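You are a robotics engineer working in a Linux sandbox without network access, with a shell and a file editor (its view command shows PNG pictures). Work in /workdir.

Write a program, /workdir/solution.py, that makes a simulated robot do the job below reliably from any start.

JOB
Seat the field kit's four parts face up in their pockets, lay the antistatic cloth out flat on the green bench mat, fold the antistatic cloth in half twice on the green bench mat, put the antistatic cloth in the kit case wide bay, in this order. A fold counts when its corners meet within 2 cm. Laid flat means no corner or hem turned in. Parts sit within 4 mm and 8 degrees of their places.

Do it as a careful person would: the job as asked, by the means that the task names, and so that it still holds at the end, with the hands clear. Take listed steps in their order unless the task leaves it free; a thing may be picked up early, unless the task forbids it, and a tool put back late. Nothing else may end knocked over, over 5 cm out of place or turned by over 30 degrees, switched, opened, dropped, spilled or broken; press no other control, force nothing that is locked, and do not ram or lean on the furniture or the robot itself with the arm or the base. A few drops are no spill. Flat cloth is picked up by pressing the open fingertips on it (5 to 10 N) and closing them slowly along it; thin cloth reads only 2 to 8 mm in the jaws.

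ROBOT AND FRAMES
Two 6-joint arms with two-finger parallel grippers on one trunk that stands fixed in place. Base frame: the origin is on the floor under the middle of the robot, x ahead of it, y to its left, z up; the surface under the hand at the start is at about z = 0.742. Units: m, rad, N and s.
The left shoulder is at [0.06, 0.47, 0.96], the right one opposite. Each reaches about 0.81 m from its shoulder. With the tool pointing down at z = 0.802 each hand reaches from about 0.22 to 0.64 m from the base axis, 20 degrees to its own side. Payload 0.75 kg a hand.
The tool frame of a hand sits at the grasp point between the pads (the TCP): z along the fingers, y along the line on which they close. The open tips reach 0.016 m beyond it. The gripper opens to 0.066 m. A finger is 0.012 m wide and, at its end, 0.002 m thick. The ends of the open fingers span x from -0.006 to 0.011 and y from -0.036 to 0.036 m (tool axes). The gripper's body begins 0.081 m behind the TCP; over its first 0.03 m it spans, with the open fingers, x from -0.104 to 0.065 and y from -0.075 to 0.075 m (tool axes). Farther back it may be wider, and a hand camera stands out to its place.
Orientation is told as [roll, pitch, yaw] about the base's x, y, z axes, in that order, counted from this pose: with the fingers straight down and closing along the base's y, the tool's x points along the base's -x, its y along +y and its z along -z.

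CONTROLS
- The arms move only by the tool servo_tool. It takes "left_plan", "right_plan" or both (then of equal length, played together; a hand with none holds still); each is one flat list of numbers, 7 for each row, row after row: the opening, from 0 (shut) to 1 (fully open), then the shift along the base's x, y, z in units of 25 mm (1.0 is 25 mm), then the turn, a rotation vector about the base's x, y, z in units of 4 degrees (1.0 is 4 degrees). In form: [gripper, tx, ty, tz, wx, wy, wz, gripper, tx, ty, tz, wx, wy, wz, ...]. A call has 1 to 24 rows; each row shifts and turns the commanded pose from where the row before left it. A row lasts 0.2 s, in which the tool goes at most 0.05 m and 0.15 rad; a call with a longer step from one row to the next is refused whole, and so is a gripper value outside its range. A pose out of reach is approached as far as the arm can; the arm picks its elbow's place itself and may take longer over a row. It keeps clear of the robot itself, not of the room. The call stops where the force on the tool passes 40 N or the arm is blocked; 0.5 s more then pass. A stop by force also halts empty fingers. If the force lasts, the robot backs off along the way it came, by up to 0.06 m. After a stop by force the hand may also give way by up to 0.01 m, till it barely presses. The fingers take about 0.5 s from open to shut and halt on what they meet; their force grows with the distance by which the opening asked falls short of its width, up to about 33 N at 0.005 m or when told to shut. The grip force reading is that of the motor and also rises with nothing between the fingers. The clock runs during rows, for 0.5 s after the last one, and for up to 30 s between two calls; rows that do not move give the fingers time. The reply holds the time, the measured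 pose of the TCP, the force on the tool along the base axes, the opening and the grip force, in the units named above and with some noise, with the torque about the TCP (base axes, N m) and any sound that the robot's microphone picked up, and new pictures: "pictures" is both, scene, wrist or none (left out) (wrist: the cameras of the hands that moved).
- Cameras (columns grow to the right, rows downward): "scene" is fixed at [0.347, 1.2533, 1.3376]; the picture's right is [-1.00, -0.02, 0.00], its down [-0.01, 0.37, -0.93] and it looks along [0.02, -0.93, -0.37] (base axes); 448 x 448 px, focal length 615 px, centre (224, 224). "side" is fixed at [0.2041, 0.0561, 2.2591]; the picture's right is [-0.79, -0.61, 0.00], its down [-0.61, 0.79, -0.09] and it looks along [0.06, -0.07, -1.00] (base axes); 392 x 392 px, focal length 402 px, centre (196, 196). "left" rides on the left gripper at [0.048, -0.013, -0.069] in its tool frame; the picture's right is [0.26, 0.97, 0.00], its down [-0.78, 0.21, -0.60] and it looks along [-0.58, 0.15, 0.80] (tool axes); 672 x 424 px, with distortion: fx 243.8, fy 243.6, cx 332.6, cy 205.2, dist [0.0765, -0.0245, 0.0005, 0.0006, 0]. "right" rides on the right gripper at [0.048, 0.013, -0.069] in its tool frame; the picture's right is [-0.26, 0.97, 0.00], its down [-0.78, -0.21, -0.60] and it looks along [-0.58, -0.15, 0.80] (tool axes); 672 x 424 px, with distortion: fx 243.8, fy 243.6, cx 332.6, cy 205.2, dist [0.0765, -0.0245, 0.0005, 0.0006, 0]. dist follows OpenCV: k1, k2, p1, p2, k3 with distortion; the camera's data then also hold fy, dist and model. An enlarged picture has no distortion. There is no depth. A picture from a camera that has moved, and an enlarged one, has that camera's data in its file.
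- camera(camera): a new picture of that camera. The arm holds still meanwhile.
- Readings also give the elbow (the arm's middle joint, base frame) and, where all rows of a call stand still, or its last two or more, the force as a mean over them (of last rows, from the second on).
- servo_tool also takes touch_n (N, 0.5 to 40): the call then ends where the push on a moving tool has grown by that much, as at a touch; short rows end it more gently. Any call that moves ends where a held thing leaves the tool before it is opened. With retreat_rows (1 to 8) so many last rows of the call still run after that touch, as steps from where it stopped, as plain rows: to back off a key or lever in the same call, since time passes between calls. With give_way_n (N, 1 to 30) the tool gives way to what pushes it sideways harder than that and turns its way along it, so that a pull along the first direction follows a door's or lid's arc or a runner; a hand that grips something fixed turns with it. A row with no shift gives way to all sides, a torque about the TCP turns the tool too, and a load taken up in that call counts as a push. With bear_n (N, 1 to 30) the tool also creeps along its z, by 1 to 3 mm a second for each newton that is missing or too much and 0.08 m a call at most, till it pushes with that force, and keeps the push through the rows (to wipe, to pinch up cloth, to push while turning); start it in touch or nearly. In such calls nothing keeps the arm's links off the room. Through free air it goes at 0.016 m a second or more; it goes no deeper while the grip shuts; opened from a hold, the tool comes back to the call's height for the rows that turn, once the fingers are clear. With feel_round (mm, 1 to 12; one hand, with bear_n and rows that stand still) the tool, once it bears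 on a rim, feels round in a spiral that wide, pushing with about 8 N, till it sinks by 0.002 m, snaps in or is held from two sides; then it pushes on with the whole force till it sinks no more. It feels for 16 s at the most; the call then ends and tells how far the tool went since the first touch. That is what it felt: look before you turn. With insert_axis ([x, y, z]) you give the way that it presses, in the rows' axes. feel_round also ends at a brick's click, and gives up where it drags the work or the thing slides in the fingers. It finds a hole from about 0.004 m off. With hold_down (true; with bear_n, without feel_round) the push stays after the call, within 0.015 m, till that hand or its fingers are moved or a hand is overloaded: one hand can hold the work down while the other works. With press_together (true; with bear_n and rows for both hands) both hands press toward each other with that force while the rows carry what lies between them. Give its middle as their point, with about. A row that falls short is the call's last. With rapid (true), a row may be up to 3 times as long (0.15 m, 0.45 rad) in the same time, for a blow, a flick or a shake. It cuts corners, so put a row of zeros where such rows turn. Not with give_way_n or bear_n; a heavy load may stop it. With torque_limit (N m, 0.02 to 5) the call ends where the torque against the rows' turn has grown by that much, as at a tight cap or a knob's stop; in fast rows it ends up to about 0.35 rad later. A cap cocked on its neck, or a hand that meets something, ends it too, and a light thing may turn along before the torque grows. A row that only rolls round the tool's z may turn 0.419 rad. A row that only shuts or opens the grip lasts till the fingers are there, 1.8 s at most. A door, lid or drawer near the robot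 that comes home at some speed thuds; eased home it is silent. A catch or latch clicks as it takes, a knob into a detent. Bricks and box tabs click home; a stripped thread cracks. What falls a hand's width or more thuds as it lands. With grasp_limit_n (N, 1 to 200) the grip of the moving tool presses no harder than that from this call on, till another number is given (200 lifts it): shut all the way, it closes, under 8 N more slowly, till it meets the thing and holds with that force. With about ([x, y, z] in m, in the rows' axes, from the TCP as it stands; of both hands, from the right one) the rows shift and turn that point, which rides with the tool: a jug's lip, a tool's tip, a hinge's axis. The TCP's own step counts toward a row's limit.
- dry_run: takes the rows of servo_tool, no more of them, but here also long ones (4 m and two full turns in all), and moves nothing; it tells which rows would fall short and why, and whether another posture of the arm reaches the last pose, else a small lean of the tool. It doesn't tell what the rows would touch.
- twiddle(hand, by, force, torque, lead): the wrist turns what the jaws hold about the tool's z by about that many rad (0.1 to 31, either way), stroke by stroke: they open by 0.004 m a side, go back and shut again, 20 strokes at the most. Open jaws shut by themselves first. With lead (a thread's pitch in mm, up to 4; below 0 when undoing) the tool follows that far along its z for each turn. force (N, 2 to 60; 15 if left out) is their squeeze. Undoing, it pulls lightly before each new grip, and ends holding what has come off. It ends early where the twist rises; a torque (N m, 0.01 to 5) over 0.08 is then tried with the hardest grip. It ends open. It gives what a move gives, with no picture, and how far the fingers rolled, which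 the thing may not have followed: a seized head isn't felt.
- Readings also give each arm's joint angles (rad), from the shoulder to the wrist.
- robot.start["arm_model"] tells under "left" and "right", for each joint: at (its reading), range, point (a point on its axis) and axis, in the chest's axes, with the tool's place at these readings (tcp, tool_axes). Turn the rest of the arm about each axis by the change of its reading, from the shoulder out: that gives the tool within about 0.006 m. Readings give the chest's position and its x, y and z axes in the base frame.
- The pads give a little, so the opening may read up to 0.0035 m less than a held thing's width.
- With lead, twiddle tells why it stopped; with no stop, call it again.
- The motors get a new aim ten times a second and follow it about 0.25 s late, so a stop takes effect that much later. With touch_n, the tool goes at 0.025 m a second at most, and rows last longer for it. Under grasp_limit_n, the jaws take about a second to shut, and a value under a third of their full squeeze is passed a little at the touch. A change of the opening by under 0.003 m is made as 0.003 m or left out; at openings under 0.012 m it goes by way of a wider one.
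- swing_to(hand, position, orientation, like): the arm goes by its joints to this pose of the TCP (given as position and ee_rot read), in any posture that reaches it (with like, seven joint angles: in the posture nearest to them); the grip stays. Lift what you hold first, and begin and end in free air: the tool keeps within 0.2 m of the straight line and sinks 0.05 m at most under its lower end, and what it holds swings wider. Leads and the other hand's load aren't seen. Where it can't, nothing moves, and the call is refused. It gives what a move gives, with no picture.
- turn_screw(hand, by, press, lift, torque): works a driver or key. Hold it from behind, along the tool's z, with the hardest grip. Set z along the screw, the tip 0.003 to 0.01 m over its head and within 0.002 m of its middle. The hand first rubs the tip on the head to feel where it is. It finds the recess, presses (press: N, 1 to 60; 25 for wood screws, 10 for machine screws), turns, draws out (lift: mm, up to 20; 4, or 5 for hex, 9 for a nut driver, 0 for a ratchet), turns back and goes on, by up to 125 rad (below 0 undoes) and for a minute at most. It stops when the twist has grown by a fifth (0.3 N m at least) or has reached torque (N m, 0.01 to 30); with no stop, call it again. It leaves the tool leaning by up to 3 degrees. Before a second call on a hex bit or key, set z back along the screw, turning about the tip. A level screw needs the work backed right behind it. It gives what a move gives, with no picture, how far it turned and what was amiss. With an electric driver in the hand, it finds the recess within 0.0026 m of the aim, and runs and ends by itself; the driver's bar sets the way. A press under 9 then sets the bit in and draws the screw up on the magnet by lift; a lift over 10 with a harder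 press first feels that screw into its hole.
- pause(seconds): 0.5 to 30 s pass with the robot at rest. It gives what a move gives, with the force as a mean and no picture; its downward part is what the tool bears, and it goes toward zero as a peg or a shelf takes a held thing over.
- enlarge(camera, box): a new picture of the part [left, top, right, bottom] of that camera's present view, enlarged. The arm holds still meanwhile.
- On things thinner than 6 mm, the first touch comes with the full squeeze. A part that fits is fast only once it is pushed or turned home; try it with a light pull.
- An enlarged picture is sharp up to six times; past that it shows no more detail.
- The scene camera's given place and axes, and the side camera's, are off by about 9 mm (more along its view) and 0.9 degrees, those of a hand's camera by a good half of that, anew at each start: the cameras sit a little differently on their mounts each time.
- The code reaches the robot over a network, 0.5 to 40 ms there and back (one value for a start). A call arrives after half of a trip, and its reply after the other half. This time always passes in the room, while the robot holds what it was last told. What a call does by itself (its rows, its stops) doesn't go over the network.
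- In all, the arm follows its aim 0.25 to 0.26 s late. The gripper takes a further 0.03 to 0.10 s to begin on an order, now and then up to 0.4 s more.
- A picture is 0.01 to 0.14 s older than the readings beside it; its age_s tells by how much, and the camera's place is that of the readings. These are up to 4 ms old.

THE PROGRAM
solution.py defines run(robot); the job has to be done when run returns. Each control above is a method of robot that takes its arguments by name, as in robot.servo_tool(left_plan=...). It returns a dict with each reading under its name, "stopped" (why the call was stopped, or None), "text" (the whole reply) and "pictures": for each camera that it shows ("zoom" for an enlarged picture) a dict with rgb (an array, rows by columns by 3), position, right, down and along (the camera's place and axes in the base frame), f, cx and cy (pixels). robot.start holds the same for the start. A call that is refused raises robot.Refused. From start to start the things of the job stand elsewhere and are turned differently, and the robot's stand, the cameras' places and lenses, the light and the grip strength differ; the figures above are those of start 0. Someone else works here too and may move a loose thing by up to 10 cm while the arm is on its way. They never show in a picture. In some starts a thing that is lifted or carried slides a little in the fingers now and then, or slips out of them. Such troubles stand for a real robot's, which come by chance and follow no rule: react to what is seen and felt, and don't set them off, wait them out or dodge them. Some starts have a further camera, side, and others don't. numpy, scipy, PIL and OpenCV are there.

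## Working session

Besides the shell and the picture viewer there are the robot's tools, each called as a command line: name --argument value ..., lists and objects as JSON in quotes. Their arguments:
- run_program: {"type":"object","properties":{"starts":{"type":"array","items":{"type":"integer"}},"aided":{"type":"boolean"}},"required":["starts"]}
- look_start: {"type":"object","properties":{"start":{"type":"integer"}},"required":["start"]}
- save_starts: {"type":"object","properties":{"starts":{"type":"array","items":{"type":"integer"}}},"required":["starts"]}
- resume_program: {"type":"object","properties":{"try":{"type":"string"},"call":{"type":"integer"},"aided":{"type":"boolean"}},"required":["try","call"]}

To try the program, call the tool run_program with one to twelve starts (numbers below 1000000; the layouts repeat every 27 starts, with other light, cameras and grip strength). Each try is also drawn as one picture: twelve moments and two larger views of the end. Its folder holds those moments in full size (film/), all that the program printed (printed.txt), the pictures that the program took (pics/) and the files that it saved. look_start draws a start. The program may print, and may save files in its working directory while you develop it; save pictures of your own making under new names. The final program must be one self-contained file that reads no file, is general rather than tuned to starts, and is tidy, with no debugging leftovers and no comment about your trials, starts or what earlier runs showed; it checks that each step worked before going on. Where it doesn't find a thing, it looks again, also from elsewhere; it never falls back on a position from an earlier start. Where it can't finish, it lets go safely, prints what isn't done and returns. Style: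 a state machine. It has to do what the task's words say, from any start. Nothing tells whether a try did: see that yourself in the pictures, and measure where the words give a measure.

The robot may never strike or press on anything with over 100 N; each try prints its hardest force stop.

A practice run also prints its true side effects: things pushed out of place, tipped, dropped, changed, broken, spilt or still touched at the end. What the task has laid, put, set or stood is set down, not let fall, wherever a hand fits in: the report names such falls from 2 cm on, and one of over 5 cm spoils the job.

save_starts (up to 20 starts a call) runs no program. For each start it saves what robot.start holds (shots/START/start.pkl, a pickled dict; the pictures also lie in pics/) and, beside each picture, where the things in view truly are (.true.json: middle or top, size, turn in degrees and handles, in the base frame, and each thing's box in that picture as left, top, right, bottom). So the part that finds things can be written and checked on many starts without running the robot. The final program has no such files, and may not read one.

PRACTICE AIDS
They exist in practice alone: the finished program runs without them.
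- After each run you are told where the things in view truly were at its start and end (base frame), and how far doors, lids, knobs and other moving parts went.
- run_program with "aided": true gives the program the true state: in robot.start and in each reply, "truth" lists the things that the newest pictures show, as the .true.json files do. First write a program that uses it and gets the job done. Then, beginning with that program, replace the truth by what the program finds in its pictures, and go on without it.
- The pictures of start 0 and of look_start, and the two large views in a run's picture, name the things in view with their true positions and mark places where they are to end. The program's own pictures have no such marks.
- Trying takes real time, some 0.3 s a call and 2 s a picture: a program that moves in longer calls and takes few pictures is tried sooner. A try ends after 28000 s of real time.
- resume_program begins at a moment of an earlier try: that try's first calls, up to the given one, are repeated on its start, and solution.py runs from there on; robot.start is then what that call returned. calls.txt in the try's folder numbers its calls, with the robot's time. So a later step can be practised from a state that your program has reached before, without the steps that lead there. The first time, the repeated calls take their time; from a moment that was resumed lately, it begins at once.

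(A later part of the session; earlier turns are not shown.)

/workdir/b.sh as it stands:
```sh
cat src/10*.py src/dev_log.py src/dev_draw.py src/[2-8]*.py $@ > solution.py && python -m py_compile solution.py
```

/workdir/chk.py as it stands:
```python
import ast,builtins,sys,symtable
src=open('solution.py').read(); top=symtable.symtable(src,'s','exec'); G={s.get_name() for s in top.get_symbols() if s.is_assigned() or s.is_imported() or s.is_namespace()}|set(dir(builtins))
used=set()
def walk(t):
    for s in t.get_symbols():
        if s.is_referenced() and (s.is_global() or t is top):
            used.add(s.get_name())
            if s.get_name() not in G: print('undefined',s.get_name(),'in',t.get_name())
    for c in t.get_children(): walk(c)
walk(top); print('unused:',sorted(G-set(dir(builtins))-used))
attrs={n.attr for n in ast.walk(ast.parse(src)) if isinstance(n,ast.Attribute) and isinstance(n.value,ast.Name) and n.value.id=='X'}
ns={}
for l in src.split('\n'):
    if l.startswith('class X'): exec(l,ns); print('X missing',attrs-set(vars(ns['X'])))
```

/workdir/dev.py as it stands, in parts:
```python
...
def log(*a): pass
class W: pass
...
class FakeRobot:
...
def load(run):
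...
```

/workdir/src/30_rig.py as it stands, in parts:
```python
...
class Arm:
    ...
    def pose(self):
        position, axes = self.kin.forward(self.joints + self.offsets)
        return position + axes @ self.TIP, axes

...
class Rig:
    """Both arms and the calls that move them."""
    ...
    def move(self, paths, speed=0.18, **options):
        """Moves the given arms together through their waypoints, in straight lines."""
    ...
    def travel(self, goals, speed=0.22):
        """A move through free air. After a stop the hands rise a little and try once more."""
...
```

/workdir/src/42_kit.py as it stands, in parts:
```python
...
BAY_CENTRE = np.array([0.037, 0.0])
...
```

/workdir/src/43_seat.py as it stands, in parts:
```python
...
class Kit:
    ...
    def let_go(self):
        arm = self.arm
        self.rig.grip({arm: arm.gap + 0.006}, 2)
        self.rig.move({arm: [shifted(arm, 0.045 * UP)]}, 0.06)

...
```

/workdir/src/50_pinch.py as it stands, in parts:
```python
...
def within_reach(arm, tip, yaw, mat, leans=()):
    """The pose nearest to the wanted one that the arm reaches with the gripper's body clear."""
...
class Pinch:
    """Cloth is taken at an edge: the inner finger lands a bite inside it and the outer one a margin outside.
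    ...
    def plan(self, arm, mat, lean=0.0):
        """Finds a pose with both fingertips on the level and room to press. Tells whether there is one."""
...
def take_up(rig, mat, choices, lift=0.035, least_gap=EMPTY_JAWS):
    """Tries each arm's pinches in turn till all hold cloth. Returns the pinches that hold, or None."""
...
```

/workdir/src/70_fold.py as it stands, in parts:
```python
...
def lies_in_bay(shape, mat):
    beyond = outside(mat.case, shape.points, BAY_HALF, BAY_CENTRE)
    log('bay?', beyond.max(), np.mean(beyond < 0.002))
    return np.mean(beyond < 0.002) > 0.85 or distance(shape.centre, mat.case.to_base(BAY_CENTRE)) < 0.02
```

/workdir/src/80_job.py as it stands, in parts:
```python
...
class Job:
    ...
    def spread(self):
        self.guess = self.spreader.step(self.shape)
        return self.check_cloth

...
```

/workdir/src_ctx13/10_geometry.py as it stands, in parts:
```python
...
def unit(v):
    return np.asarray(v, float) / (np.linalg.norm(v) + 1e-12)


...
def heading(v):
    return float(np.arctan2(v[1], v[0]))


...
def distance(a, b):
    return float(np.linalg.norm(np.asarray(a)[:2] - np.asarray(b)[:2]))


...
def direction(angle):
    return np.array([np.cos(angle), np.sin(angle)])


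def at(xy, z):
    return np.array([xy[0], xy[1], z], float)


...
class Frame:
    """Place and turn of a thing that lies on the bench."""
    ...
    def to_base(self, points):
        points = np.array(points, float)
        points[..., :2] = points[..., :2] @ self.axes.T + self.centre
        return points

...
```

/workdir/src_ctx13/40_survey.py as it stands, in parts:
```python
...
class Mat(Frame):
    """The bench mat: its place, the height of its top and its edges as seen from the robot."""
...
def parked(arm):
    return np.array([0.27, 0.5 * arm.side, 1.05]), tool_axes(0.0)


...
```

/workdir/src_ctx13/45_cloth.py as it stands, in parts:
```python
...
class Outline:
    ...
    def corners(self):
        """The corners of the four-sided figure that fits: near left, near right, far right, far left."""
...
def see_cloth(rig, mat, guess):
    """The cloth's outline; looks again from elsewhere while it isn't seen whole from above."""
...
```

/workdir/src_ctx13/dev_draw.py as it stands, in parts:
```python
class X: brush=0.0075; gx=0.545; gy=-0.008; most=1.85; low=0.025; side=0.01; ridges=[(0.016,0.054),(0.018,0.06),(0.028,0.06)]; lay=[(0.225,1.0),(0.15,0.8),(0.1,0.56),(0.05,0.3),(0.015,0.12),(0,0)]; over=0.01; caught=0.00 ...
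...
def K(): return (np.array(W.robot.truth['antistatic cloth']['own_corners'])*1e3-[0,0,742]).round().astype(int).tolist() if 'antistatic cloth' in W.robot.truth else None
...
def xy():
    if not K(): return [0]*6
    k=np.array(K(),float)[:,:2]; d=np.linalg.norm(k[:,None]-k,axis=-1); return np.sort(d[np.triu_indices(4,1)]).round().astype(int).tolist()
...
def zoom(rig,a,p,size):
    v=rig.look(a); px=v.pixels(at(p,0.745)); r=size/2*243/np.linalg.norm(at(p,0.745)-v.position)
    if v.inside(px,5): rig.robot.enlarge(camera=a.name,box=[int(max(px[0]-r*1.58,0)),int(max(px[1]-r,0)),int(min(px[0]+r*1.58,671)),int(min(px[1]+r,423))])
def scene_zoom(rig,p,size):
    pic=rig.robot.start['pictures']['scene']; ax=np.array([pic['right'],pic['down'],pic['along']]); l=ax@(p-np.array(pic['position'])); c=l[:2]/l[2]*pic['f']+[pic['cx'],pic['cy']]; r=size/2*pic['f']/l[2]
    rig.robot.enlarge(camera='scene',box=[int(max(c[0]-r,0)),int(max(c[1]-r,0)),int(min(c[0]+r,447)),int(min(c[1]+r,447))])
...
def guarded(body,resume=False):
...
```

```bash
cd /workdir && cat src/60_flatten.py src/20_camera.py; cat src/dev_log.py; cat q1m.py; cat ed.py
```

```text
# ---------------------------------------------------------------- laying the cloth flat

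def tip_pinches(tip, bite=0.028):
    return [Pinch(tip.point, tip.inward, bite), Pinch(tip.point, tip.inward, bite + 0.014)]


def top_layer_pinches(tip):
    return [Pinch(tip.point, tip.inward, 0.04 + inset, -inset) for inset in (0.004, 0.012, 0.02)]


def edge_pinches(shape, index, bites=(0.02, 0.028, 0.038)):
    return [Pinch(*shape.edge(index), bite) for bite in bites]


def assign_hands(rig, mat, one, other):
    """Which hand takes which list of pinches, or None if neither way works."""
    for left, right in sorted([(one, other), (other, one)], key=lambda pair: pair[1][0].edge[1] - pair[0][0].edge[1]):
        if (abs(wrap(heading(left[0].edge - right[0].edge) - np.pi / 2)) < 1.7
                and plan_pinches(rig, mat, {rig.left: left[0], rig.right: right[0]})):
            return {rig.left: left, rig.right: right}
    return None


def hem_holds(rig, mat, shape, luck):
    """Two-handed holds on the straight edges that leave a square corner, the most promising first."""
    holds = []
    for tip, sense in itertools.product([tip for tip in shape.tips if tip.square], (1, -1)):
        last, end = shape.straight_from(tip, sense)
        length, bow = distance(tip.point, shape.point(last)), shape.bow(tip.index, last)
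        if not 0.23 < length < 0.37:
            continue
        whole = bool(end and end.square and length > 0.31)
        inset = sense * (8 if whole else 10)
        hands = assign_hands(rig, mat, edge_pinches(shape, tip.index + inset),
                             tip_pinches(end) if end and end.angle < 1.3 else edge_pinches(shape, last - inset))
        if hands:
            skew = abs(wrap(heading(tip.point - shape.point(last)) - np.pi / 2, np.pi))
            holds.append((min(length, 0.335) + 0.04 * whole - bow - 0.04 * skew + luck.normal(0, 0.005), hands, whole and skew < 0.5))
    return [hold[1:] for hold in sorted(holds, key=lambda hold: -hold[0])]


def diagonal_hold(rig, mat, shape):
    """For cloth drawn out long: its leading end, and a hem a little way from the trailing corner."""
    if shape.length < 0.37 or len(shape.tips) < 2:
        return None
    ends = max(itertools.combinations(shape.tips, 2), key=lambda pair: distance(pair[0].point, pair[1].point))
    trailing, leading = sorted(ends, key=lambda tip: tip.point[1])
    if not 1.0 < trailing.angle < 2.0:
        return None
    steps = max((shape.straight_from(trailing, sense)[0] - trailing.index for sense in (1, -1)), key=abs)
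    index = trailing.index + np.sign(steps) * int(np.clip(abs(steps) - 3, 16, 40))
    return assign_hands(rig, mat, tip_pinches(leading), edge_pinches(shape, index))


def outlying_tip(rig, mat, shape, luck):
    """A corner that sticks out of the heap and that the right hand can take."""
    drawn = shape.centre[1] > mat.right
    tips = sorted(shape.tips, key=lambda tip: tip.angle - 6 * distance(tip.point, shape.centre)
                  + 8 * tip.point[1] * drawn + luck.normal(0, 0.25))
    tips += [Tip(index, *shape.edge(index), np.pi) for index in luck.integers(len(shape.points), size=12)]
    return next((tip for tip in tips if tip.point[1] > mat.right - 0.24 and tip_pinches(tip)[0].plan(rig.right, mat)), None)


def side_tip(rig, mat, shape):
    """The corner farthest from the long axis of drawn-out cloth, if the right hand can take it."""
    if shape.length < 0.37 or len(shape.tips) < 3:
        return None
    one, other = max(itertools.combinations([tip.point for tip in shape.tips], 2), key=lambda pair: distance(*pair))
    tip = max(shape.tips, key=lambda tip: abs(cross(other - one, tip.point - one)))
    return tip if top_layer_pinches(tip)[0].plan(rig.right, mat) else None


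def fetch_back(rig, mat, shape, luck):
    """Cloth that lies beyond the right hand's reach is lifted by the left and laid on the mat."""
    arm = rig.left
    spots = shape.centre + luck.normal(0, 0.03, (30, 2))
    pinches = [Pinch(spot, left_of(direction(arm.bearing(spot))), 0.05, -0.005) for spot in spots if shape.holds(spot)]
    if not take_up(rig, mat, {arm: [pinch for pinch in pinches if pinch.plan(arm, mat)][:3]}):
        raise Trouble("the cloth can't be taken up")
    start, end = arm.pose()[0][:2], mat.centre + [-0.1, 0.02]
    if rig.move({arm: [within_reach(arm, at(point, mat.level + height), arm.yaw, mat) for point, height in
                       ((start, 0.15), (start, 0.33), (end + [0, 0.06], 0.33), (end + [0, 0.03], 0.15), (end, 0.03))]}, 0.15):
        raise Trouble("the cloth is caught")
    let_go(rig, [arm])
    return end


def draw_out(rig, mat, tip, pinches):
    """Lifts the cloth by one corner and draws it out over the mat, so that another corner trails."""
    arm = rig.right
    if not take_up(rig, mat, {arm: pinches}):
        return tip.point
    start, first_yaw = arm.pose()[0][:2], arm.yaw
    yaw = 0.5 + wrap(first_yaw + np.pi / 2 - heading(tip.inward) - 0.5, np.pi)
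    top, end = mat.centre + [-0.09, -0.36], mat.centre + [-0.09, 0.18]

    def through(stations):
        return {arm: [within_reach(arm, at(point, mat.level + height), turned, mat) for point, height, turned in stations]}
    stop = rig.move(through([(start, 0.15, first_yaw), ((start + top) / 2, 0.33, (first_yaw + yaw) / 2), (top, 0.46, yaw)]), 0.2)
    stop = stop or rig.grip({arm: 0}, 3) or rig.move(through(
        [(top + (end - top) * 0.87 * share, 0.45 - 0.41 * share, yaw) for share in (0.25, 0.5, 0.75, 1)] + [(end, 0.012, yaw)]), 0.15)
    if stop:
        raise Trouble("drawing the cloth out: " + stop)
    let_go(rig, [arm], (0, 1))
    return mat.centre + [-0.09, -0.05]


def hang(pair, centre, height):
    """Lifts the cloth clear of the bench and brings it square to the robot above the given point."""
    pair.carry([(pair.centre + (centre - pair.centre) * share, min(level, height), pair.angle + (np.pi / 2 - pair.angle) * share)
                for share, level in ((0.05, 0.13), (0.3, 0.25), (0.65, height), (1, height))], 0.17)
    pair.rig.grip({arm: 0 for arm in pair.rig.arms}, 3)


def lay_out(rig, mat, hands, depth, backwards=False):
    """Hangs the cloth from both hands and lays it down, drawing it smooth. Tells whether it was taken up."""
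    held = take_up(rig, mat, hands)
    if not held:
        return False
    pair = Pair(rig, mat, held)
    y = mat.left - 0.025 - max(CLOTH_SIDE, pair.span + 0.02) / 2
    first, last = (mat.near + depth + 0.07, mat.near + 0.045) if backwards else (mat.near - 0.005, mat.near + depth + 0.015)
    hang(pair, np.array([first, y]), depth + 0.05)
    stations = [(0, depth + 0.01), (0.3, depth * 0.73)]
    stations += [(0.6, depth * 0.38), (0.88, 0.04), (1, 0.012)] if backwards else [(0.6, depth * 0.48), (0.88, 0.08), (1, 0.04)]
    pair.carry([(np.array([first + (last - first) * share, y]), height, np.pi / 2) for share, height in stations], 0.12)
    let_go(rig, rig.arms, (np.sign(last - first), 0))
    return True


def lies_flat(shape, mat, leeway):
    """Whether the outline is the full square, on the mat. Leeway, from 0 to 1, allows for ripples and raised corners."""
    corners = shape.corners()
    sides = np.linalg.norm(corners - np.roll(corners, 1, 0), axis=1)
    missing = max(np.linalg.norm(shape.points - corner, axis=1).min() for corner in corners)
    overhang = (abs(mat.to_local(corners)) - MAT_HALF).max()
    log('flat?', shape.cover, sides, missing, overhang)
    return (shape.cover > 0.955 - 0.022 * leeway and sides.min() > CLOTH_SIDE - 0.015 - 0.008 * leeway
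            and missing < 0.011 + 0.01 * leeway and overhang < 0.004)


class Spreader:
    """Chooses and does the next move that opens the cloth further."""

    def __init__(self, rig, mat):
        self.rig, self.mat, self.luck = rig, mat, np.random.default_rng(0)
        self.best, self.idle, self.backwards, self.slanted, self.hemmed = 0.0, 0, False, False, False

    def step(self, shape):
        """Returns where the cloth should lie afterwards."""
        rig, mat = self.rig, self.mat
        if shape.points[:, 1].max() > mat.left + 0.08:
            return fetch_back(rig, mat, shape, self.luck)
        self.idle = 0 if shape.cover > min(self.best + 0.04, 0.8) else self.idle + 1
        self.best = max(self.best, shape.cover)
        holds = hem_holds(rig, mat, shape, self.luck) if shape.cover > (0.56 if self.hemmed else 0.38) else []
        diagonal = None if holds or shape.cover < max(0.42 * self.slanted, 0.56 * self.hemmed) else diagonal_hold(rig, mat, shape)
        self.slanted = bool(diagonal)
        if self.idle > 3 or not (holds or diagonal):
            doubled = self.idle > 1 or self.hemmed and shape.cover < 0.56
            self.best, self.idle = (0.0, 0) if self.idle > 3 else (self.best, self.idle)
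            self.hemmed, tip = False, doubled and side_tip(rig, mat, shape)
            if tip:
                tag('side')  # dev
                self.best, self.idle = 0.0, 0
                return draw_out(rig, mat, tip, top_layer_pinches(tip))
            tag('drag')  # dev
            tip = outlying_tip(rig, mat, shape, self.luck)
            if tip is None:
                return fetch_back(rig, mat, shape, self.luck)
            return draw_out(rig, mat, tip, tip_pinches(tip) + top_layer_pinches(tip)[1:2])
        hands, clean = holds[0] if holds else (diagonal, False)
        self.hemmed = bool(holds)
        self.backwards = clean and shape.cover > 0.88 and not self.backwards
        tag('back' if self.backwards else 'hem' if holds else 'kite')  # dev
        laid = lay_out(rig, mat, hands, CLOTH_SIDE - 0.02 if holds else 0.28, self.backwards)
        return mat.centre + [-0.05, 0] if laid else shape.centre

    def unfold(self, shape):
        """Opens a poor fold by lifting the top layer at its open corner."""
        self.best, self.idle, self.backwards = 0.0, 0, False
        tip = min(shape.tips, key=lambda tip: distance(tip.point, shape.corners()[1]))
        tag('unfold')  # dev
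        return draw_out(self.rig, self.mat, tip, top_layer_pinches(tip))


# ---------------------------------------------------------------- pictures

MAT_TINT = np.array([-0.38, -0.14])


class View:
    """A picture with its lens and the place it was taken from."""

    def __init__(self, picture, position, axes):
        self.rgb = np.asarray(picture["rgb"], np.float32)
        self.position, self.axes = position, axes
        self.focal = np.array([picture["f"], picture.get("fy", picture["f"])])
        self.centre = np.array([picture["cx"], picture["cy"]]) - 0.5
        self.hidden = None
        self.lens = np.array(picture.get("dist", np.zeros(5)), float)

    def _distortion(self, x, y):
        k1, k2, p1, p2, k3 = self.lens
        r2 = np.minimum(x * x + y * y, 3.0)
        return (1 + r2 * (k1 + r2 * (k2 + r2 * k3)),
                2 * p1 * x * y + p2 * (r2 + 2 * x * x), 2 * p2 * x * y + p1 * (r2 + 2 * y * y))

    def pixels(self, points):
        local = (np.asarray(points, float) - self.position) @ self.axes
        depth = np.maximum(local[..., 2], 1e-3)
        x, y = local[..., 0] / depth, local[..., 1] / depth
        scale, dx, dy = self._distortion(x, y)
        return np.stack([x * scale + dx, y * scale + dy], -1) * self.focal + self.centre

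    def rays(self, pixels):
        """Lines of sight in the camera's own axes."""
        seen = (np.asarray(pixels, float) - self.centre) / self.focal
        x, y = seen[..., 0], seen[..., 1]
        for _ in range(10):
            scale, dx, dy = self._distortion(x, y)
            x, y = (seen[..., 0] - dx) / scale, (seen[..., 1] - dy) / scale
        return np.stack([x, y, np.ones_like(x)], -1)

    def on_level(self, pixels, z):
        return meet_level(self.position, self.rays(pixels) @ self.axes.T, z)

    def inside(self, pixels, margin=0):
        rows, columns = self.rgb.shape[:2]
        return np.all((pixels >= margin) & (pixels <= np.array([columns, rows]) - 1 - margin), -1)

    def hull(self, pixels):
        """A mask of the convex area that these pixels span."""
        mask = np.zeros(self.rgb.shape[:2], np.uint8)
        return cv2.fillConvexPoly(mask, cv2.convexHull(np.round(pixels).astype(np.int32)), 1) > 0

    def colours(self, points):
        """The colours at a grid of points, and which of the points the picture shows at all."""
        pixels = self.pixels(points).astype(np.float32)
        shown = self.inside(pixels, 1) & ((points - self.position) @ self.axes[:, 2] > 0.02)
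        if self.hidden is not None:
            shown &= cv2.remap(self.hidden.astype(np.uint8), pixels, None, cv2.INTER_NEAREST) == 0
        return cv2.remap(self.rgb, pixels, None, cv2.INTER_LINEAR), shown


def meet_level(origin, rays, z):
    return origin + rays * ((z - origin[2]) / np.minimum(rays[..., 2], -0.05))[..., None]


def sample(image, pixels):
    return map_coordinates(image, [pixels[..., 1], pixels[..., 0]], order=1, mode="nearest")


def smooth(image, sigma):
    return cv2.GaussianBlur(np.asarray(image, np.float32), (0, 0), sigma)


def disc(radius):
    return cv2.getStructuringElement(cv2.MORPH_ELLIPSE, (2 * radius + 1, 2 * radius + 1))


def grow(mask, radius):
    return cv2.dilate(mask.astype(np.uint8), disc(radius)) > 0


def shrink(mask, radius):
    return cv2.erode(mask.astype(np.uint8), disc(radius)) > 0


def blobs(mask, least_area):
    """The connected patches of a mask, largest first."""
    _, labels, stats, _ = cv2.connectedComponentsWithStats(mask.astype(np.uint8))
    order = 1 + np.argsort(-stats[1:, cv2.CC_STAT_AREA])
    return [labels == i for i in order if stats[i, cv2.CC_STAT_AREA] >= least_area]


def outline(mask):
    contours, _ = cv2.findContours(mask.astype(np.uint8), cv2.RETR_EXTERNAL, cv2.CHAIN_APPROX_NONE)
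    return max(contours, key=len)[:, 0].astype(float)


def outward(mask, points):
    down, right = np.gradient(smooth(mask, 2.0))
    normals = -np.stack([sample(right, points), sample(down, points)], -1)
    return normals / (np.linalg.norm(normals, axis=-1, keepdims=True) + 1e-9)


def sharpen(signal, points, normals, span=4.0):
    """Moves edge points along their normals to where the signal is half way through its step."""
    steps = np.arange(-span, span + 0.1, 0.5)
    values = sample(signal, points[:, None] + normals[:, None] * steps[:, None])
    share = np.clip((values - values[:, -1:]) / (values[:, :1] - values[:, -1:] + 1e-6), 0, 1)
    return points + normals * (steps[0] + (share.sum(1) - 0.5) * 0.5)[:, None]


def tints(rgb):
    """Log red and blue over green, and brightness."""
    rgb = smooth(rgb, 0.7) + 3
    return np.log(rgb[..., 0] / rgb[..., 1]), np.log(rgb[..., 2] / rgb[..., 1]), rgb.max(-1)


def mat_mask(rgb):
    red, blue, bright = tints(rgb)
    return (red < -0.17) & (red > -0.75) & (blue > red + 0.03) & (blue < 0.12) & (bright > 55)


def white_balance(pictures):
    """Channel gains that give the mat its usual tint."""
    colours = np.vstack([rgb[shrink(mat_mask(rgb), 4)] for rgb in pictures]) + 3
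    if len(colours) < 2000:
        return np.ones(3, np.float32)
    red, blue = np.exp(MAT_TINT - np.median(np.log(colours[:, [0, 2]] / colours[:, [1]]), 0))
    return np.array([red, 1, blue], np.float32)


def mat_border(view):
    """Pixels where the mat meets the wood, and a second pixel a little outside each."""
    patches = blobs(grow(shrink(mat_mask(view.rgb), 1), 1), 1500)
    if not patches:
        return np.zeros((0, 2)), np.zeros((0, 2))
    points = np.vstack([outline(patch)[::5] for patch in patches])
    normals = outward(np.any(patches, 0), points)
    red, blue, bright = tints(view.rgb)
    beyond = points + 6 * normals
    wood = ((abs(sample(red, beyond) - 0.13) < 0.13) & (abs(sample(blue, beyond) + 0.28) < 0.2)
            & (sample(bright, beyond) > 75) & view.inside(points, 8))
    points, normals = points[wood], normals[wood]
    points = sharpen(smooth(view.rgb[..., 1] - view.rgb[..., 0], 0.7), points + normals, normals, 5.0)
    return points, np.stack([-normals[:, 1], normals[:, 0]], -1)


def distance_to_path(points, path):
    start, step = path[:-1], np.diff(path, axis=0)
    share = np.clip(((points[:, None] - start) * step).sum(-1) / ((step * step).sum(-1) + 1e-12), 0, 1)
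    return np.linalg.norm(points[:, None] - start - share[..., None] * step, axis=-1).min(1)


class Chart:
    """A grid on a level plane: rows run along the base's x, columns along its y."""

    def __init__(self, low, high, z, step):
        self.low, self.z, self.step = np.array(low, float), z, step
        x, y = np.meshgrid(np.arange(low[0], high[0], step), np.arange(low[1], high[1], step), indexing="ij")
        self.points = np.stack([x, y, np.full_like(x, z)], -1)

    def draw(self, view):
        """The view as seen from straight above, and where it shows the plane at all."""
        return view.colours(self.points)

    def places(self, cells):
        return self.low + np.asarray(cells, float)[..., ::-1] * self.step

    def cells(self, places):
        return ((np.asarray(places, float)[..., :2] - self.low) / self.step)[..., ::-1]


import pickle, time
class Logged:
    def __init__(s,robot):
        s.robot=robot; s.start=robot.start; s.Refused=robot.Refused; s.log=[('start',{},robot.start,None)]; s.truth={}; s.f=open('log.txt','w'); s.upd(robot.start); s.t=0; s.t0=time.time()
    def upd(s,r):
        for t in r.get('truth',[]) or []: s.truth[t['name']]=t
    def __getattr__(s,name):
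        def f(**kw):
            r=getattr(s.robot,name)(**kw); s.upd(r); s.t=r.get('time',s.t)
            s.log.append((name,kw,r,None))
            if r['stopped'] and 'as much as was asked' not in r['stopped']: s.say('STOP',r['stopped'][:200])
            return r
        return f
    def say(s,*a):
        with np.printoptions(precision=4,suppress=True,linewidth=200): print(len(s.log)-1,'t%.0f'%s.t,*[round(x,4) if isinstance(x,float) else x for x in a],file=s.f,flush=True)
    def save(s,extra=None):
        s.say('real',time.time()-s.t0)
        out=[]
        for n,kw,r,_ in s.log:
            r=dict(r); r['pictures']={c:dict(p,rgb=cv2.imencode('.jpg',p['rgb'],[1,97,cv2.IMWRITE_JPEG_SAMPLING_FACTOR,cv2.IMWRITE_JPEG_SAMPLING_FACTOR_444])[1]) for c,p in (r.get('pictures') or {}).items()}; out.append((n,kw,r))
        pickle.dump((out,extra),open('log.pkl','wb'))
class ClothJob(Job):
    MOST_VISITS=dict(Job.MOST_VISITS,spread=16,fold_once=2,fold_again=2,stow=4)
    def seat_part(s):
        s.mat.case=Frame(*s.mat.to_base([0.028,0.362]),s.mat.yaw); s.loose=[]; s.steps_done=1
        return s.check_cloth
    def spread(s):
        return Job.spread(s) if W.robot.t<700 else None
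def run(robot):
    import traceback
    W.robot=robot=Logged(robot); W.hist=[]; W.mat=None; job=ClothJob(robot)
    try: job.run()
    except Exception as e: log(traceback.format_exc()); W.hist.append('EXC '+repr(e)[:90])
    print(round(robot.t),*W.hist); saved(job.rig,W.mat)
def sub(f,a,b):
    f=f if '/' in f or f.endswith('m.py') else [x for x in __import__('glob').glob('src/*') if x.startswith('src/'+f)][0]
    s=open(f).read(); assert s.count(a)==1,(f,a,s.count(a)); open(f,'w').write(s.replace(a,b))
def between(f,a,b,new):
    f=[x for x in __import__('glob').glob('src/*') if x.startswith('src/'+f)][0]
    s=open(f).read(); i=s.index(a); j=s.index(b,i) if b else len(s); open(f,'w').write(s[:i]+new+s[j:])
```

```bash
cd /workdir && ls -t *m.py | head -8; for f in $(ls -t *m.py | head -4); do echo "== $f"; cat $f; done; cat sx.py; cat sw.py; ls -d */ | tr '\n' ' '; ls runs 2>/dev/null | tail -5; cut -c1-200 res.py | tail -8
```

```text
j1m.py
q1m.py
o3m.py
o2m.py
o1m.py
n1m.py
l1m.py
m1m.py
== j1m.py
class DevJob(Job):
    MOST_VISITS=dict(Job.MOST_VISITS,spread=22,fold_once=3,fold_again=3,stow=4)
def run(robot):
    import traceback
    W.robot=robot=Logged(robot); W.hist=[]; W.mat=None; job=DevJob(robot)
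    try: job.run()
    except Exception as e: log(traceback.format_exc()); W.hist.append('EXC '+repr(e)[:90])
    print(round(robot.t),*W.hist); saved(job.rig,W.mat)
== q1m.py
class ClothJob(Job):
    MOST_VISITS=dict(Job.MOST_VISITS,spread=16,fold_once=2,fold_again=2,stow=4)
    def seat_part(s):
        s.mat.case=Frame(*s.mat.to_base([0.028,0.362]),s.mat.yaw); s.loose=[]; s.steps_done=1
        return s.check_cloth
    def spread(s):
        return Job.spread(s) if W.robot.t<700 else None
def run(robot):
    import traceback
    W.robot=robot=Logged(robot); W.hist=[]; W.mat=None; job=ClothJob(robot)
    try: job.run()
    except Exception as e: log(traceback.format_exc()); W.hist.append('EXC '+repr(e)[:90])
    print(round(robot.t),*W.hist); saved(job.rig,W.mat)
== o3m.py
X.show=0.5
def body(rig,mat):
    L,R=rig.arms
    sh=see_cloth(rig,mat,np.array([0.41,-0.18])); c=sh.corners(); out=unit(c[0]-c.mean(0)); ways=np.array([unit(c[3]-c[0]),unit(c[1]-c[0])])
    rig.travel({L:parked(L)})
    for h in (0.007,0.004):
        uncurl(rig,mat,R,c[0],-ways[1],h); rig.travel({R:parked(R)}); L.opening=FULL_OPENING; rig.travel({L:corner_pose(L,mat,c[0],ways)}); zoom(rig,L,c[0]+0.03*ways.sum(0),0.1); log('after',K()); rig.travel({L:parked(L)})
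    sh=see_cloth(rig,mat,sh.centre)
    g=bring_round(rig,mat,closed_corner_pinches(sh,-0.8)); sh=see_cloth(rig,mat,g); zoom(rig,R,sh.centre,0.25); W.hist+=[sh.cover,xy()[-1],spread()[-1]]
    rig.travel({R:parked(R)}); g=stow(rig,mat,sh,closed_corner_pinches(sh,1.0)); sh=see_cloth(rig,mat,g); zoom(rig,L,sh.centre,0.3); W.hist+=[K(),xy()[-1],spread()[-1],lies_in_bay(sh,mat)]
run=guarded(body,True)
== o2m.py
def body(rig,mat):
    L,R=rig.arms
    sh=see_cloth(rig,mat,mat.centre+[-0.1,-0.06])
    c=even_out(rig,mat,sh); log('EVEN',K())
    g=fold_again(rig,mat,c)
    sh=see_cloth(rig,mat,g); zoom(rig,R,sh.centre,0.25); W.hist+=[K(),xy()[-1],spread()[-1]]; log('FOLD2',K())
    c=bring_round(rig,mat,sh,sh.corners()[2]); sh=see_cloth(rig,mat,c-[0.1,0.05]); zoom(rig,R,sh.centre,0.25); W.hist+=[xy()[-1],spread()[-1]]
    rig.travel({R:parked(R)}); g=stow(rig,mat,sh,min(sh.corners(),key=lambda p:distance(p,c))); sh=see_cloth(rig,mat,g); zoom(rig,L,sh.centre,0.3); W.hist+=[K(),xy()[-1],spread()[-1],lies_in_bay(sh,mat)]
run=guarded(body,True)
import sys,re,numpy as np
# sx.py RUN starts: corners (LT, RT, RB relative to LB) from fold 2 on
def Ks(l):
    m=re.search(r'\[\[.*?\]\]',l); return np.array(eval(m.group(0))) if m else None
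for st in sys.argv[2:]:
    out=[]
    for l in open('runs/%s_start%s/log.txt'%(sys.argv[1],st)):
        w=l.split()
        if len(w)<3: continue
        if w[2]=='SEEN': flat=Ks(l)
        if w[2]=='held':
            near=np.argsort(flat[:,0]); order=[max(near[2:],key=lambda i:flat[i,1]),max(near[:2],key=lambda i:flat[i,1]),min(near[:2],key=lambda i:flat[i,1]),min(near[2:],key=lambda i:flat[i,1])]; out=[]
        if w[2] in('stow','round') or w[2:4] in(['RES','F2'],['RES','BR'],['RES','ST']):
            k=Ks(l)[order]; out.append((w[3] if w[2]=='RES' else '')+' '.join('%d,%d'%tuple((q-k[0])[:2]) for q in k[1:]))
        if w[2]=='P' and out: out.append('P%s g%s'%(w[3][0],w[8]))
    print(st,' | '.join(out))
from dev import *
import re
# sw.py RUN starts : packet heading through the stow
for st in sys.argv[2:]:
    run='%s_start%s'%(sys.argv[1],st); L,extra=pickle.load(open('runs/%s/log.pkl'%run,'rb')); out=[]; case=None
    for n,kw,r in L:
        for t in r.get('truth') or []:
            if t['name']=='kit case': case=t
    rig=Rig(FakeRobot(dict(L[0][2]))); rig.left.offsets=extra['left'][0]
    for l in open('runs/%s/log.txt'%run):
        w=l.split()
        if len(w)>3 and (w[2]=='stow' or w[2:4] in(['RES','ST'],['RES','BR'])) and '[[' in l:
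            k=np.array(eval(re.search(r'\[\[.*?\]\]',l).group(0))); m=k.mean(0)
            if w[2]=='stow':
                rig.left.read(L[int(w[0])][2]); g=rig.left.pose()[0]*1e3-[0,0,742]
                out.append('G%d,%d,%d K%d,%d,%d %d°'%(*g,*m,np.degrees(heading(g-m))))
            else: out.append('%s K%d,%d,%d'%(w[3],*m))
    bay=Frame(*case['centre'][:2],np.radians(case['yaw']+180)).to_base(BAY_CENTRE)*1e3 if case else (0,0)
    print(st,'bay %d,%d |'%tuple(bay),' | '.join(out))
__pycache__/ pics/ runs/ shots/ src/ src_ctx10/ src_ctx11/ src_ctx12/ src_ctx13/ src_ctx7/ src_ctx8/ src_ctx9/ start0/ v/ 076_start34
076_start35
076_start36
076_start37
076_start38
    import base64,zlib
    D=pickle.loads(zlib.decompress(base64.b64decode(b'eJzsvQdYU0nb/x8QxK5rZy3Ye8/uWjMDOZEgYK8oiqhERAWluFiJXQRBIaggYMGCLiqKXTgEGxZQ7KKuGxvYxYLiivCfmQPpJwkIz/s8vz9zXe/zYr5zf87MfWbuuWfOSVZsEnbUyYiDy0RJhw
    r=robot.pause(seconds=0.5); key=np.array([r['time'],*r['left_position'],*r['right_position']])
    W.name,_,robot.start,m,A,W.more=min(D,key=lambda d:(abs(d[1]-key)@[0.001,1,1,1,1,1,1]).min()); rig=Rig(robot); log('resumed',W.name)
    for a in rig.arms:
        a.offsets,a.mount,a.gains,f,sh=A[a.name]; a.fingers=np.unpackbits(np.frombuffer(f,np.uint8))[:sh[0]*sh[1]].reshape(sh)>0
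        a.read(r); a.opening=FULL_OPENING if a.gap>0.06 else (0 if a.gap<0.01 else a.gap)
    return rig,Mat(*m)
```

```bash
cd /workdir && python sx.py 076 27 28 30 31 32 34 36 37 38; python sw.py 076 27 28 30 31 32 36 37 38; nproc; free -g | head -2
```

```text
27 F20,1 6,-7 7,-15 | Pr g0.0033 | -1,0 5,11 12,15 | BR-1,0 5,11 12,15 | Pl g0.0026 | -1,1 4,15 12,21 | -2,0 -23,30 -19,37 | -1,1 -25,23 -22,31 | -3,2 -11,31 -4,37 | -2,1 -7,27 0,32 | ST-2,1 -7,26 0,31
28 F20,-4 4,3 6,1 | Pr g0.0031 | 2,4 -5,7 -2,10 | BR2,4 -5,7 -1,9 | Pl g0.0031 | 2,5 -5,7 0,10 | 1,5 -7,5 -2,6 | 0,2 -6,1 -1,0 | 1,3 -3,5 4,1 | 2,3 -2,7 6,1 | ST2,3 -2,7 6,2
30 F23,0 5,-1 4,-7 | Pr g0.0032 | 1,3 2,7 8,5 | BR0,3 2,7 8,6 | Pl g0.0032 | 0,3 1,8 7,6 | -2,2 -3,5 2,4 | -2,3 -3,5 2,2 | -2,3 -1,7 4,3 | -2,3 0,7 5,4 | ST-2,3 0,7 5,4
31 F23,-2 12,-1 -7,-10 | Pr g0.0036 | 1,4 -3,13 13,-1 | BR1,4 -3,13 13,-2 | Pl g0.0036 | 0,5 -4,15 13,0 | -3,7 -9,14 11,3 | -5,8 -12,14 7,3 | 0,10 -2,18 11,-2 | 0,9 -1,18 10,-4 | ST1,9 0,18 11,-4
32 F2-1,-3 3,-3 4,-11 | Pr g0.0034 | 2,1 0,10 7,16 | BR2,1 0,10 7,16 | Pl g0.0028 | 2,2 -1,13 5,20 | 0,2 -10,12 -7,23 | 1,2 -9,12 -7,18 | 0,2 -6,6 2,14 | 0,1 -4,10 5,16 | ST-1,0 -4,10 5,17
34 F2-3,-12 -13,-21 -6,-21 | Pr g0.0039 | 12,7 25,7 22,12 | BR12,5 26,6 23,9
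36 F25,1 -8,-5 -1,-20 | Pr g0.0037 | -2,6 7,-4 20,7 | BR-2,6 7,-4 20,7 | Pl g0.0036 | -4,8 4,6 17,20 | -7,7 -1,9 7,25 | -11,10 -5,12 0,32 | -4,12 2,11 16,22 | -4,12 2,11 17,20 | ST-4,12 1,11 17,20
37 F22,-2 10,3 8,-8 | Pr g0.0032 | 1,4 -7,12 4,14 | BR1,4 -7,11 6,14 | Pl g0.0032 | 1,4 -9,20 5,23 | 0,4 -22,23 -10,31 | 0,4 -20,31 -8,42 | 1,1 -7,14 6,16 | 1,1 -6,28 7,28 | ST1,1 -6,28 7,28
38 F2-12,15 -9,14 -10,10 | Pr g0.0032 | -9,-14 -11,-6 -7,-4 | BR-9,-14 -11,-5 -7,-2 | Pl g0.0032 | -11,-16 -16,-3 -12,2 | -8,-17 -17,-4 -14,0 | -5,-17 -18,-6 -15,2 | -7,5 -9,22 -4,24 | -5,6 -7,25 -1,26 | ST-5,6 -7,25 -2,26
27 bay 566,272 | BR K517,-162,7 | G589,70,71 K536,-114,8 74° | G523,237,111 K540,64,7 95° | G535,287,101 K552,122,18 95° | G591,328,62 K531,163,32 70° | G617,342,23 K530,173,27 62° | ST K530,173,26
28 bay 565,272 | BR K518,-159,3 | G594,74,69 K528,-99,3 69° | G520,232,112 K488,81,3 77° | G534,285,101 K492,159,34 71° | G590,326,58 K484,180,5 54° | G611,340,22 K484,188,5 50° | ST K484,189,5
30 bay 548,177 | BR K378,-168,7 | G538,-8,68 K405,-130,7 42° | G525,118,111 K432,-4,4 52° | G537,170,103 K446,35,20 55° | G596,202,64 K443,97,11 34° | G621,219,24 K447,113,9 31° | ST K447,113,9
31 bay 565,272 | BR K501,-147,4 | G593,73,68 K512,-88,4 63° | G527,226,112 K488,84,3 74° | G537,277,100 K495,143,34 72° | G597,319,61 K480,183,6 49° | G621,333,21 K480,190,6 45° | ST K480,190,5
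32 bay 565,272 | BR K525,-158,9 | G589,68,72 K540,-108,10 74° | G530,224,109 K533,59,10 91° | G543,272,103 K530,105,8 85° | G602,314,63 K514,167,28 59° | G625,329,24 K511,169,21 54° | ST K511,169,20
36 bay 562,223 | BR K483,-147,6 | G577,46,68 K502,-97,8 62° | G520,164,108 K487,32,7 75° | G530,215,102 K497,88,37 75° | G587,253,62 K479,129,11 48° | G615,268,22 K482,143,10 43° | ST K482,143,11
37 bay 562,272 | BR K503,-161,5 | G588,66,73 K525,-114,6 70° | G516,239,108 K521,65,6 91° | G530,289,104 K512,141,35 82° | G584,328,61 K496,171,20 60° | G611,345,23 K499,178,14 56° | ST K499,178,14
38 bay 565,272 | BR K502,-149,4 | G590,67,62 K519,-103,4 67° | G536,228,113 K497,81,3 74° | G544,278,102 K502,138,28 73° | G603,319,63 K482,175,9 49° | G628,332,22 K484,187,6 45° | ST K484,187,6
2
               total        used        free      shared  buff/cache   available
Mem:               3           0           3           0           0           3
```

```bash
cd /workdir && cat > r1m.py <<'EOF'
def lifted_all():
    return min(k[2] for k in K())>20
def body(rig,mat):
    L,R=rig.arms
    sh=see_cloth(rig,mat,np.array([0.41,-0.18])); c=sh.corners(); log('corners',c,mat.near,K())
    rig.travel({R:parked(R)})
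    for inset,bite,force in ((0.024,0.03,7),(0.03,0.036,7),(0.03,0.036,5)):
        up,across=unit(c[3]-c[0]),unit(c[1]-c[0]); X.force=force
        held=take_up(rig,mat,{L:[Pinch(c[0]+inset*across,up,bite,0.008)]},0.045)
        rig.robot.camera(camera='left'); scene_zoom(rig,at(c[0],mat.level+0.03),0.25); log('TAKEN',L.gap,K()); W.hist.append((L.gap,K()))
        if held and lifted_all(): break
        if held:
            rig.move({L:[(at(held[L].held,mat.level+0.012),L.pose()[1])]},0.06); let_go(rig,[L],-up*0.5)
        rig.robot.camera(camera='left'); log('DOWN',K())
    else: return
    start,bay=held[L].held,mat.case.to_base(BAY_CENTRE); p0=heading(start-c.mean(0))
    goal=bay+direction(mat.case.yaw+0.8)*(distance(start,c.mean(0))+0.003)
    st=[(start+[0.02,0.06],0.03,-0.25),(start+[0.08,0.11],0.03,-0.65),(np.array([0.47,0.04]),0.04,-1.15),(bay+[-0.045,-0.13],0.09,-1.2),(bay+[-0.03,0.0],0.1,-1.1),(goal-0.03*direction(0.6),0.055,-1.45),(goal,0.022,-1.57)]
    for p,h,t in st:
        stop=rig.move({L:[within_reach(L,at(p,mat.level+h),L.yaw+t,mat)]},0.08); scene_zoom(rig,at(p,mat.level)-[0.03,0.05,0],0.4); log('stow',stop,L.gap,L.pose()[0],K())
    let_go(rig,[L],0.3*direction(1.57),0.024)
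    sh=see_cloth(rig,mat,bay); zoom(rig,L,sh.centre,0.3); W.hist+=[K(),xy()[-1],spread()[-1],lies_in_bay(sh,mat)]
run=guarded(body,True)
EOF
python - <<'EOF'
import subprocess
print(subprocess.run('sh b.sh res.py r1m.py && python chk.py',shell=True,capture_output=True,text=True))
EOF
cat > /tmp/t.py <<'EOF'
from dev import *
L,extra=pickle.load(open('runs/072_start4/log.pkl','rb'))
rig=Rig(FakeRobot(dict(L[0][2]))); mat=Mat(*extra['mat']); mat.case=Frame(*mat.to_base([0.028,0.362]),mat.yaw)
for x,y in ((0.278,-0.124),(0.3,-0.124),(0.328,-0.124),(0.278,-0.09),(0.328,-0.09)):
    p=Pinch(np.array([x,y]),np.array([1,0.]),0.03,0.008); print(x,y,p.plan(rig.left,mat),p.tilt,p.yaw,p.closing)
EOF
cp /tmp/t.py t_.py; python t_.py; grep -n "RES F2" runs/072_start4/log.txt; grep -n " mat " runs/072_start4/log.txt
```

```text
CompletedProcess(args='sh b.sh res.py r1m.py && python chk.py', returncode=0, stdout="unused: ['glance', 'peek', 'run']\nX missing set()\n", stderr='')
0.278 -0.124 True 0.35000000000000003 -1.5707963267948966 [1. 0.]
0.3 -0.124 True 0.4 -1.5707963267948966 [1. 0.]
0.328 -0.124 True 0.45 -1.5707963267948963 [1. 0.]
0.278 -0.09 True 0.2 -1.5707963267948966 [1. 0.]
0.328 -0.09 True 0.30000000000000004 -1.5707963267948966 [1. 0.]
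83:352 t432 RES F2 [[325, -93, 6], [323, -93, 1], [328, -122, 20], [323, -92, 8]] [[326, -90], [316, -263], [490, -268], [493, -96]] 0.247
2:40 t36 mat [ 0.5009 -0.0906 -0.0049] 0.7433
```

resume_program --try "072_start4" --call 350 --aided true

```text
start 4: the program ran to its end; ended at 541 s after 107 calls; force stops 0; side effects: none; picture: runs/077_start4/film.png
truly, at the start (base frame, m): strap tester middle [0.316, 0.225, 0.757], turned 111.0 degrees; earthing block middle [0.443, 0.462, 0.759], turned -124.0 degrees; fuse pack middle [0.331, 0.481, 0.757], turned 179.0 degrees; cord reel middle [0.303, 0.305, 0.756], turned 123.0 degrees; antistatic cloth middle [0.511, -0.452, 0.757], its own corners [[0.38, -0.437, 0.741], [0.513, -0.388, 0.741], [0.569, -0.545, 0.741], [0.492, -0.563, 0.741]], 27% lying open; green bench mat top [0.5, -0.09, 0.742], turned -90.0 degrees; kit case wide bay top [0.565, 0.272, 0.744], turned -90.0 degrees; kit case middle [0.528, 0.272, 0.753], turned -180.0 degrees
truly, at the end (base frame, m): strap tester middle [0.316, 0.225, 0.757], turned 111.0 degrees; earthing block middle [0.443, 0.462, 0.759], turned -124.0 degrees; fuse pack middle [0.331, 0.481, 0.757], turned 179.0 degrees; cord reel middle [0.303, 0.305, 0.756], turned 123.0 degrees; antistatic cloth middle [0.58, 0.286, 0.749], its own corners [[0.647, 0.37, 0.761], [0.649, 0.369, 0.745], [0.621, 0.366, 0.783], [0.64, 0.369, 0.771]], 26% lying open; green bench mat top [0.5, -0.09, 0.742], turned -90.0 degrees; kit case wide bay top [0.565, 0.272, 0.744], turned -90.0 degrees; kit case middle [0.529, 0.272, 0.753], turned 180.0 degrees
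541.3 (0.0037, [[344, -92, 35], [326, -95, 1], [344, -106, 53], [344, -102, 42]]) (0.0044, [[341, -94, 25], [345, -99, 21], [348, -120, 53], [343, -101, 38]]) [[647, 370, 19], [649, 369, 3], [621, 366, 41], [640, 369, 29]] 28 47 False
```

```bash
cd /workdir && cut -c1-220 runs/077_start4/log.txt | grep -v STATE; ls runs/077_start4/pics | tr '\n' ' '; cat z2.py
```

```text
1 t432 resumed 072_start4
10 t438 SEEN 1 heap 0.25 0.26 [[325, -93, 6], [323, -93, 1], [328, -122, 20], [323, -92, 8]] [93, 95, 95, 97]
10 t438 corners [[ 0.3257 -0.0903]
 [ 0.3162 -0.2631]
 [ 0.4901 -0.2674]
 [ 0.4926 -0.0952]] 0.2729 [[325, -93, 6], [323, -93, 1], [328, -122, 20], [323, -92, 8]]
24 t456 STOP stopped in row 1 (left hand): the held thing left the tool; the commanded pose is now the measured one
33 t471 slid left 0.004 0.0189 0.019 across -0.0034 7 0.002 0.0304 [5, 5, 6, 14, 16, 19]
35 t474 P left scoop 0.03 tilt 0.40 0.0037 OK
37 t474 TAKEN 0.0037 [[344, -92, 35], [326, -95, 1], [344, -106, 53], [344, -102, 42]]
42 t478 DOWN [[328, -94, 14], [326, -94, 1], [331, -109, 31], [324, -95, 17]]
60 t497 STOP stopped in row 1 (left hand): the held thing left the tool; the commanded pose is now the measured one
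71 t510 slid left 0.0104 0.0197 0.022 across -0.0047 7 0.002 0.0357 [12, 11, 13, 16, 19, 20, 20]
73 t513 P left scoop 0.036 tilt 0.45 0.0044 OK
75 t513 TAKEN 0.0044 [[341, -94, 25], [345, -99, 21], [348, -120, 53], [343, -101, 38]]
77 t515 stow None 0.0044 [ 0.3755 -0.0677  0.774 ] [[374, -43, 49], [377, -48, 44], [371, -76, 71], [372, -53, 60]]
79 t517 stow None 0.0041 [ 0.436  -0.0147  0.7749] [[442, 8, 51], [443, 2, 46], [425, -24, 71], [435, -2, 61]]
81 t518 stow None 0.0041 [0.4708 0.0356 0.7877] [[486, 51, 66], [484, 46, 61], [454, 29, 83], [475, 45, 75]]
83 t520 stow None 0.0041 [0.5244 0.1421 0.8286] [[539, 155, 106], [538, 151, 101], [507, 135, 123], [529, 150, 116]]
85 t523 stow None 0.0041 [0.5365 0.2706 0.8494] [[550, 286, 128], [548, 281, 122], [519, 262, 144], [540, 279, 137]]
87 t524 stow None 0.0041 [0.5939 0.3065 0.8023] [[610, 316, 80], [608, 312, 75], [574, 303, 96], [599, 313, 89]]
89 t526 stow None 0.0041 [0.6209 0.3257 0.7657] [[638, 333, 43], [636, 330, 38], [600, 325, 60], [627, 331, 53]]
104 t540 SEEN 2 heap 0.28 0.26 [[647, 370, 19], [649, 369, 3], [621, 366, 41], [640, 369, 29]] [102, 105, 109, 122, 139]
107 t541 bay? 0.0178 0.7917
107 t541 real 187.0256
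398_left.json 398_left.png 401_right.json 401_right.png 404_right.json 404_right.png 431_left.json 431_left.png 432_zoom.json 432_zoom.png 438_left.json 438_left.png 471_left.json 471_left.png 472_zoom.json 472_zoom.png 474_zoom.json 474_zoom.png 476_zoom.json 476_zoom.png 478_zoom.json 478_zoom.png 480_zoom.json 480_zoom.png 482_zoom.json 482_zoom.png 484_zoom.json 484_zoom.png 486_zoom.json 486_zoom.png 493_left.json 493_left.png 496_left.json 496_left.png 499_right.json 499_right.png 502_right.json 502_right.png 504_left.json 504_left.png 505_zoom.json 505_zoom.png from dev import *
import re
# z2.py COLS WIDTH SEL RUN... : chosen enlargements (SEL = comma list of indices among enlargements / 'T' = right picture after take)
ims=[]; w=int(sys.argv[2])
for sel in sys.argv[3].split(','):
  for run in sys.argv[4:]:
    L,extra=pickle.load(open('runs/%s/log.pkl'%run,'rb'))
    if sel=='T':
        t=int(re.search(r'(\d+) t\d+ taken',open('runs/%s/log.txt'%run).read()).group(1)); r=[r for n,kw,r in L[:t+1] if n=='camera' and kw['camera']=='right'][-1]
        im=cv2.imdecode(r['pictures']['right']['rgb'],1)[110:290,200:477][::-1,::-1]
    else:
        n,kw,r=[x for x in L if x[0]=='enlarge' and (sel!='L' or x[1]['camera']=='left')][int(sel.replace('L','0'))]
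        im=cv2.imdecode(r['pictures']['zoom']['rgb'],1); im=im[im.shape[0]//7:-im.shape[0]//5] if kw['camera']=='scene' else im[::-1,::-1]
    ims.append(cv2.resize(np.float32(im),(w,int(w*0.65)),interpolation=cv2.INTER_AREA))
show(ims,int(sys.argv[1]))
```

```bash
cd /workdir && python z2.py 3 400 1,3,5,6,8,9 077_start4
```

```text
(no output)
```

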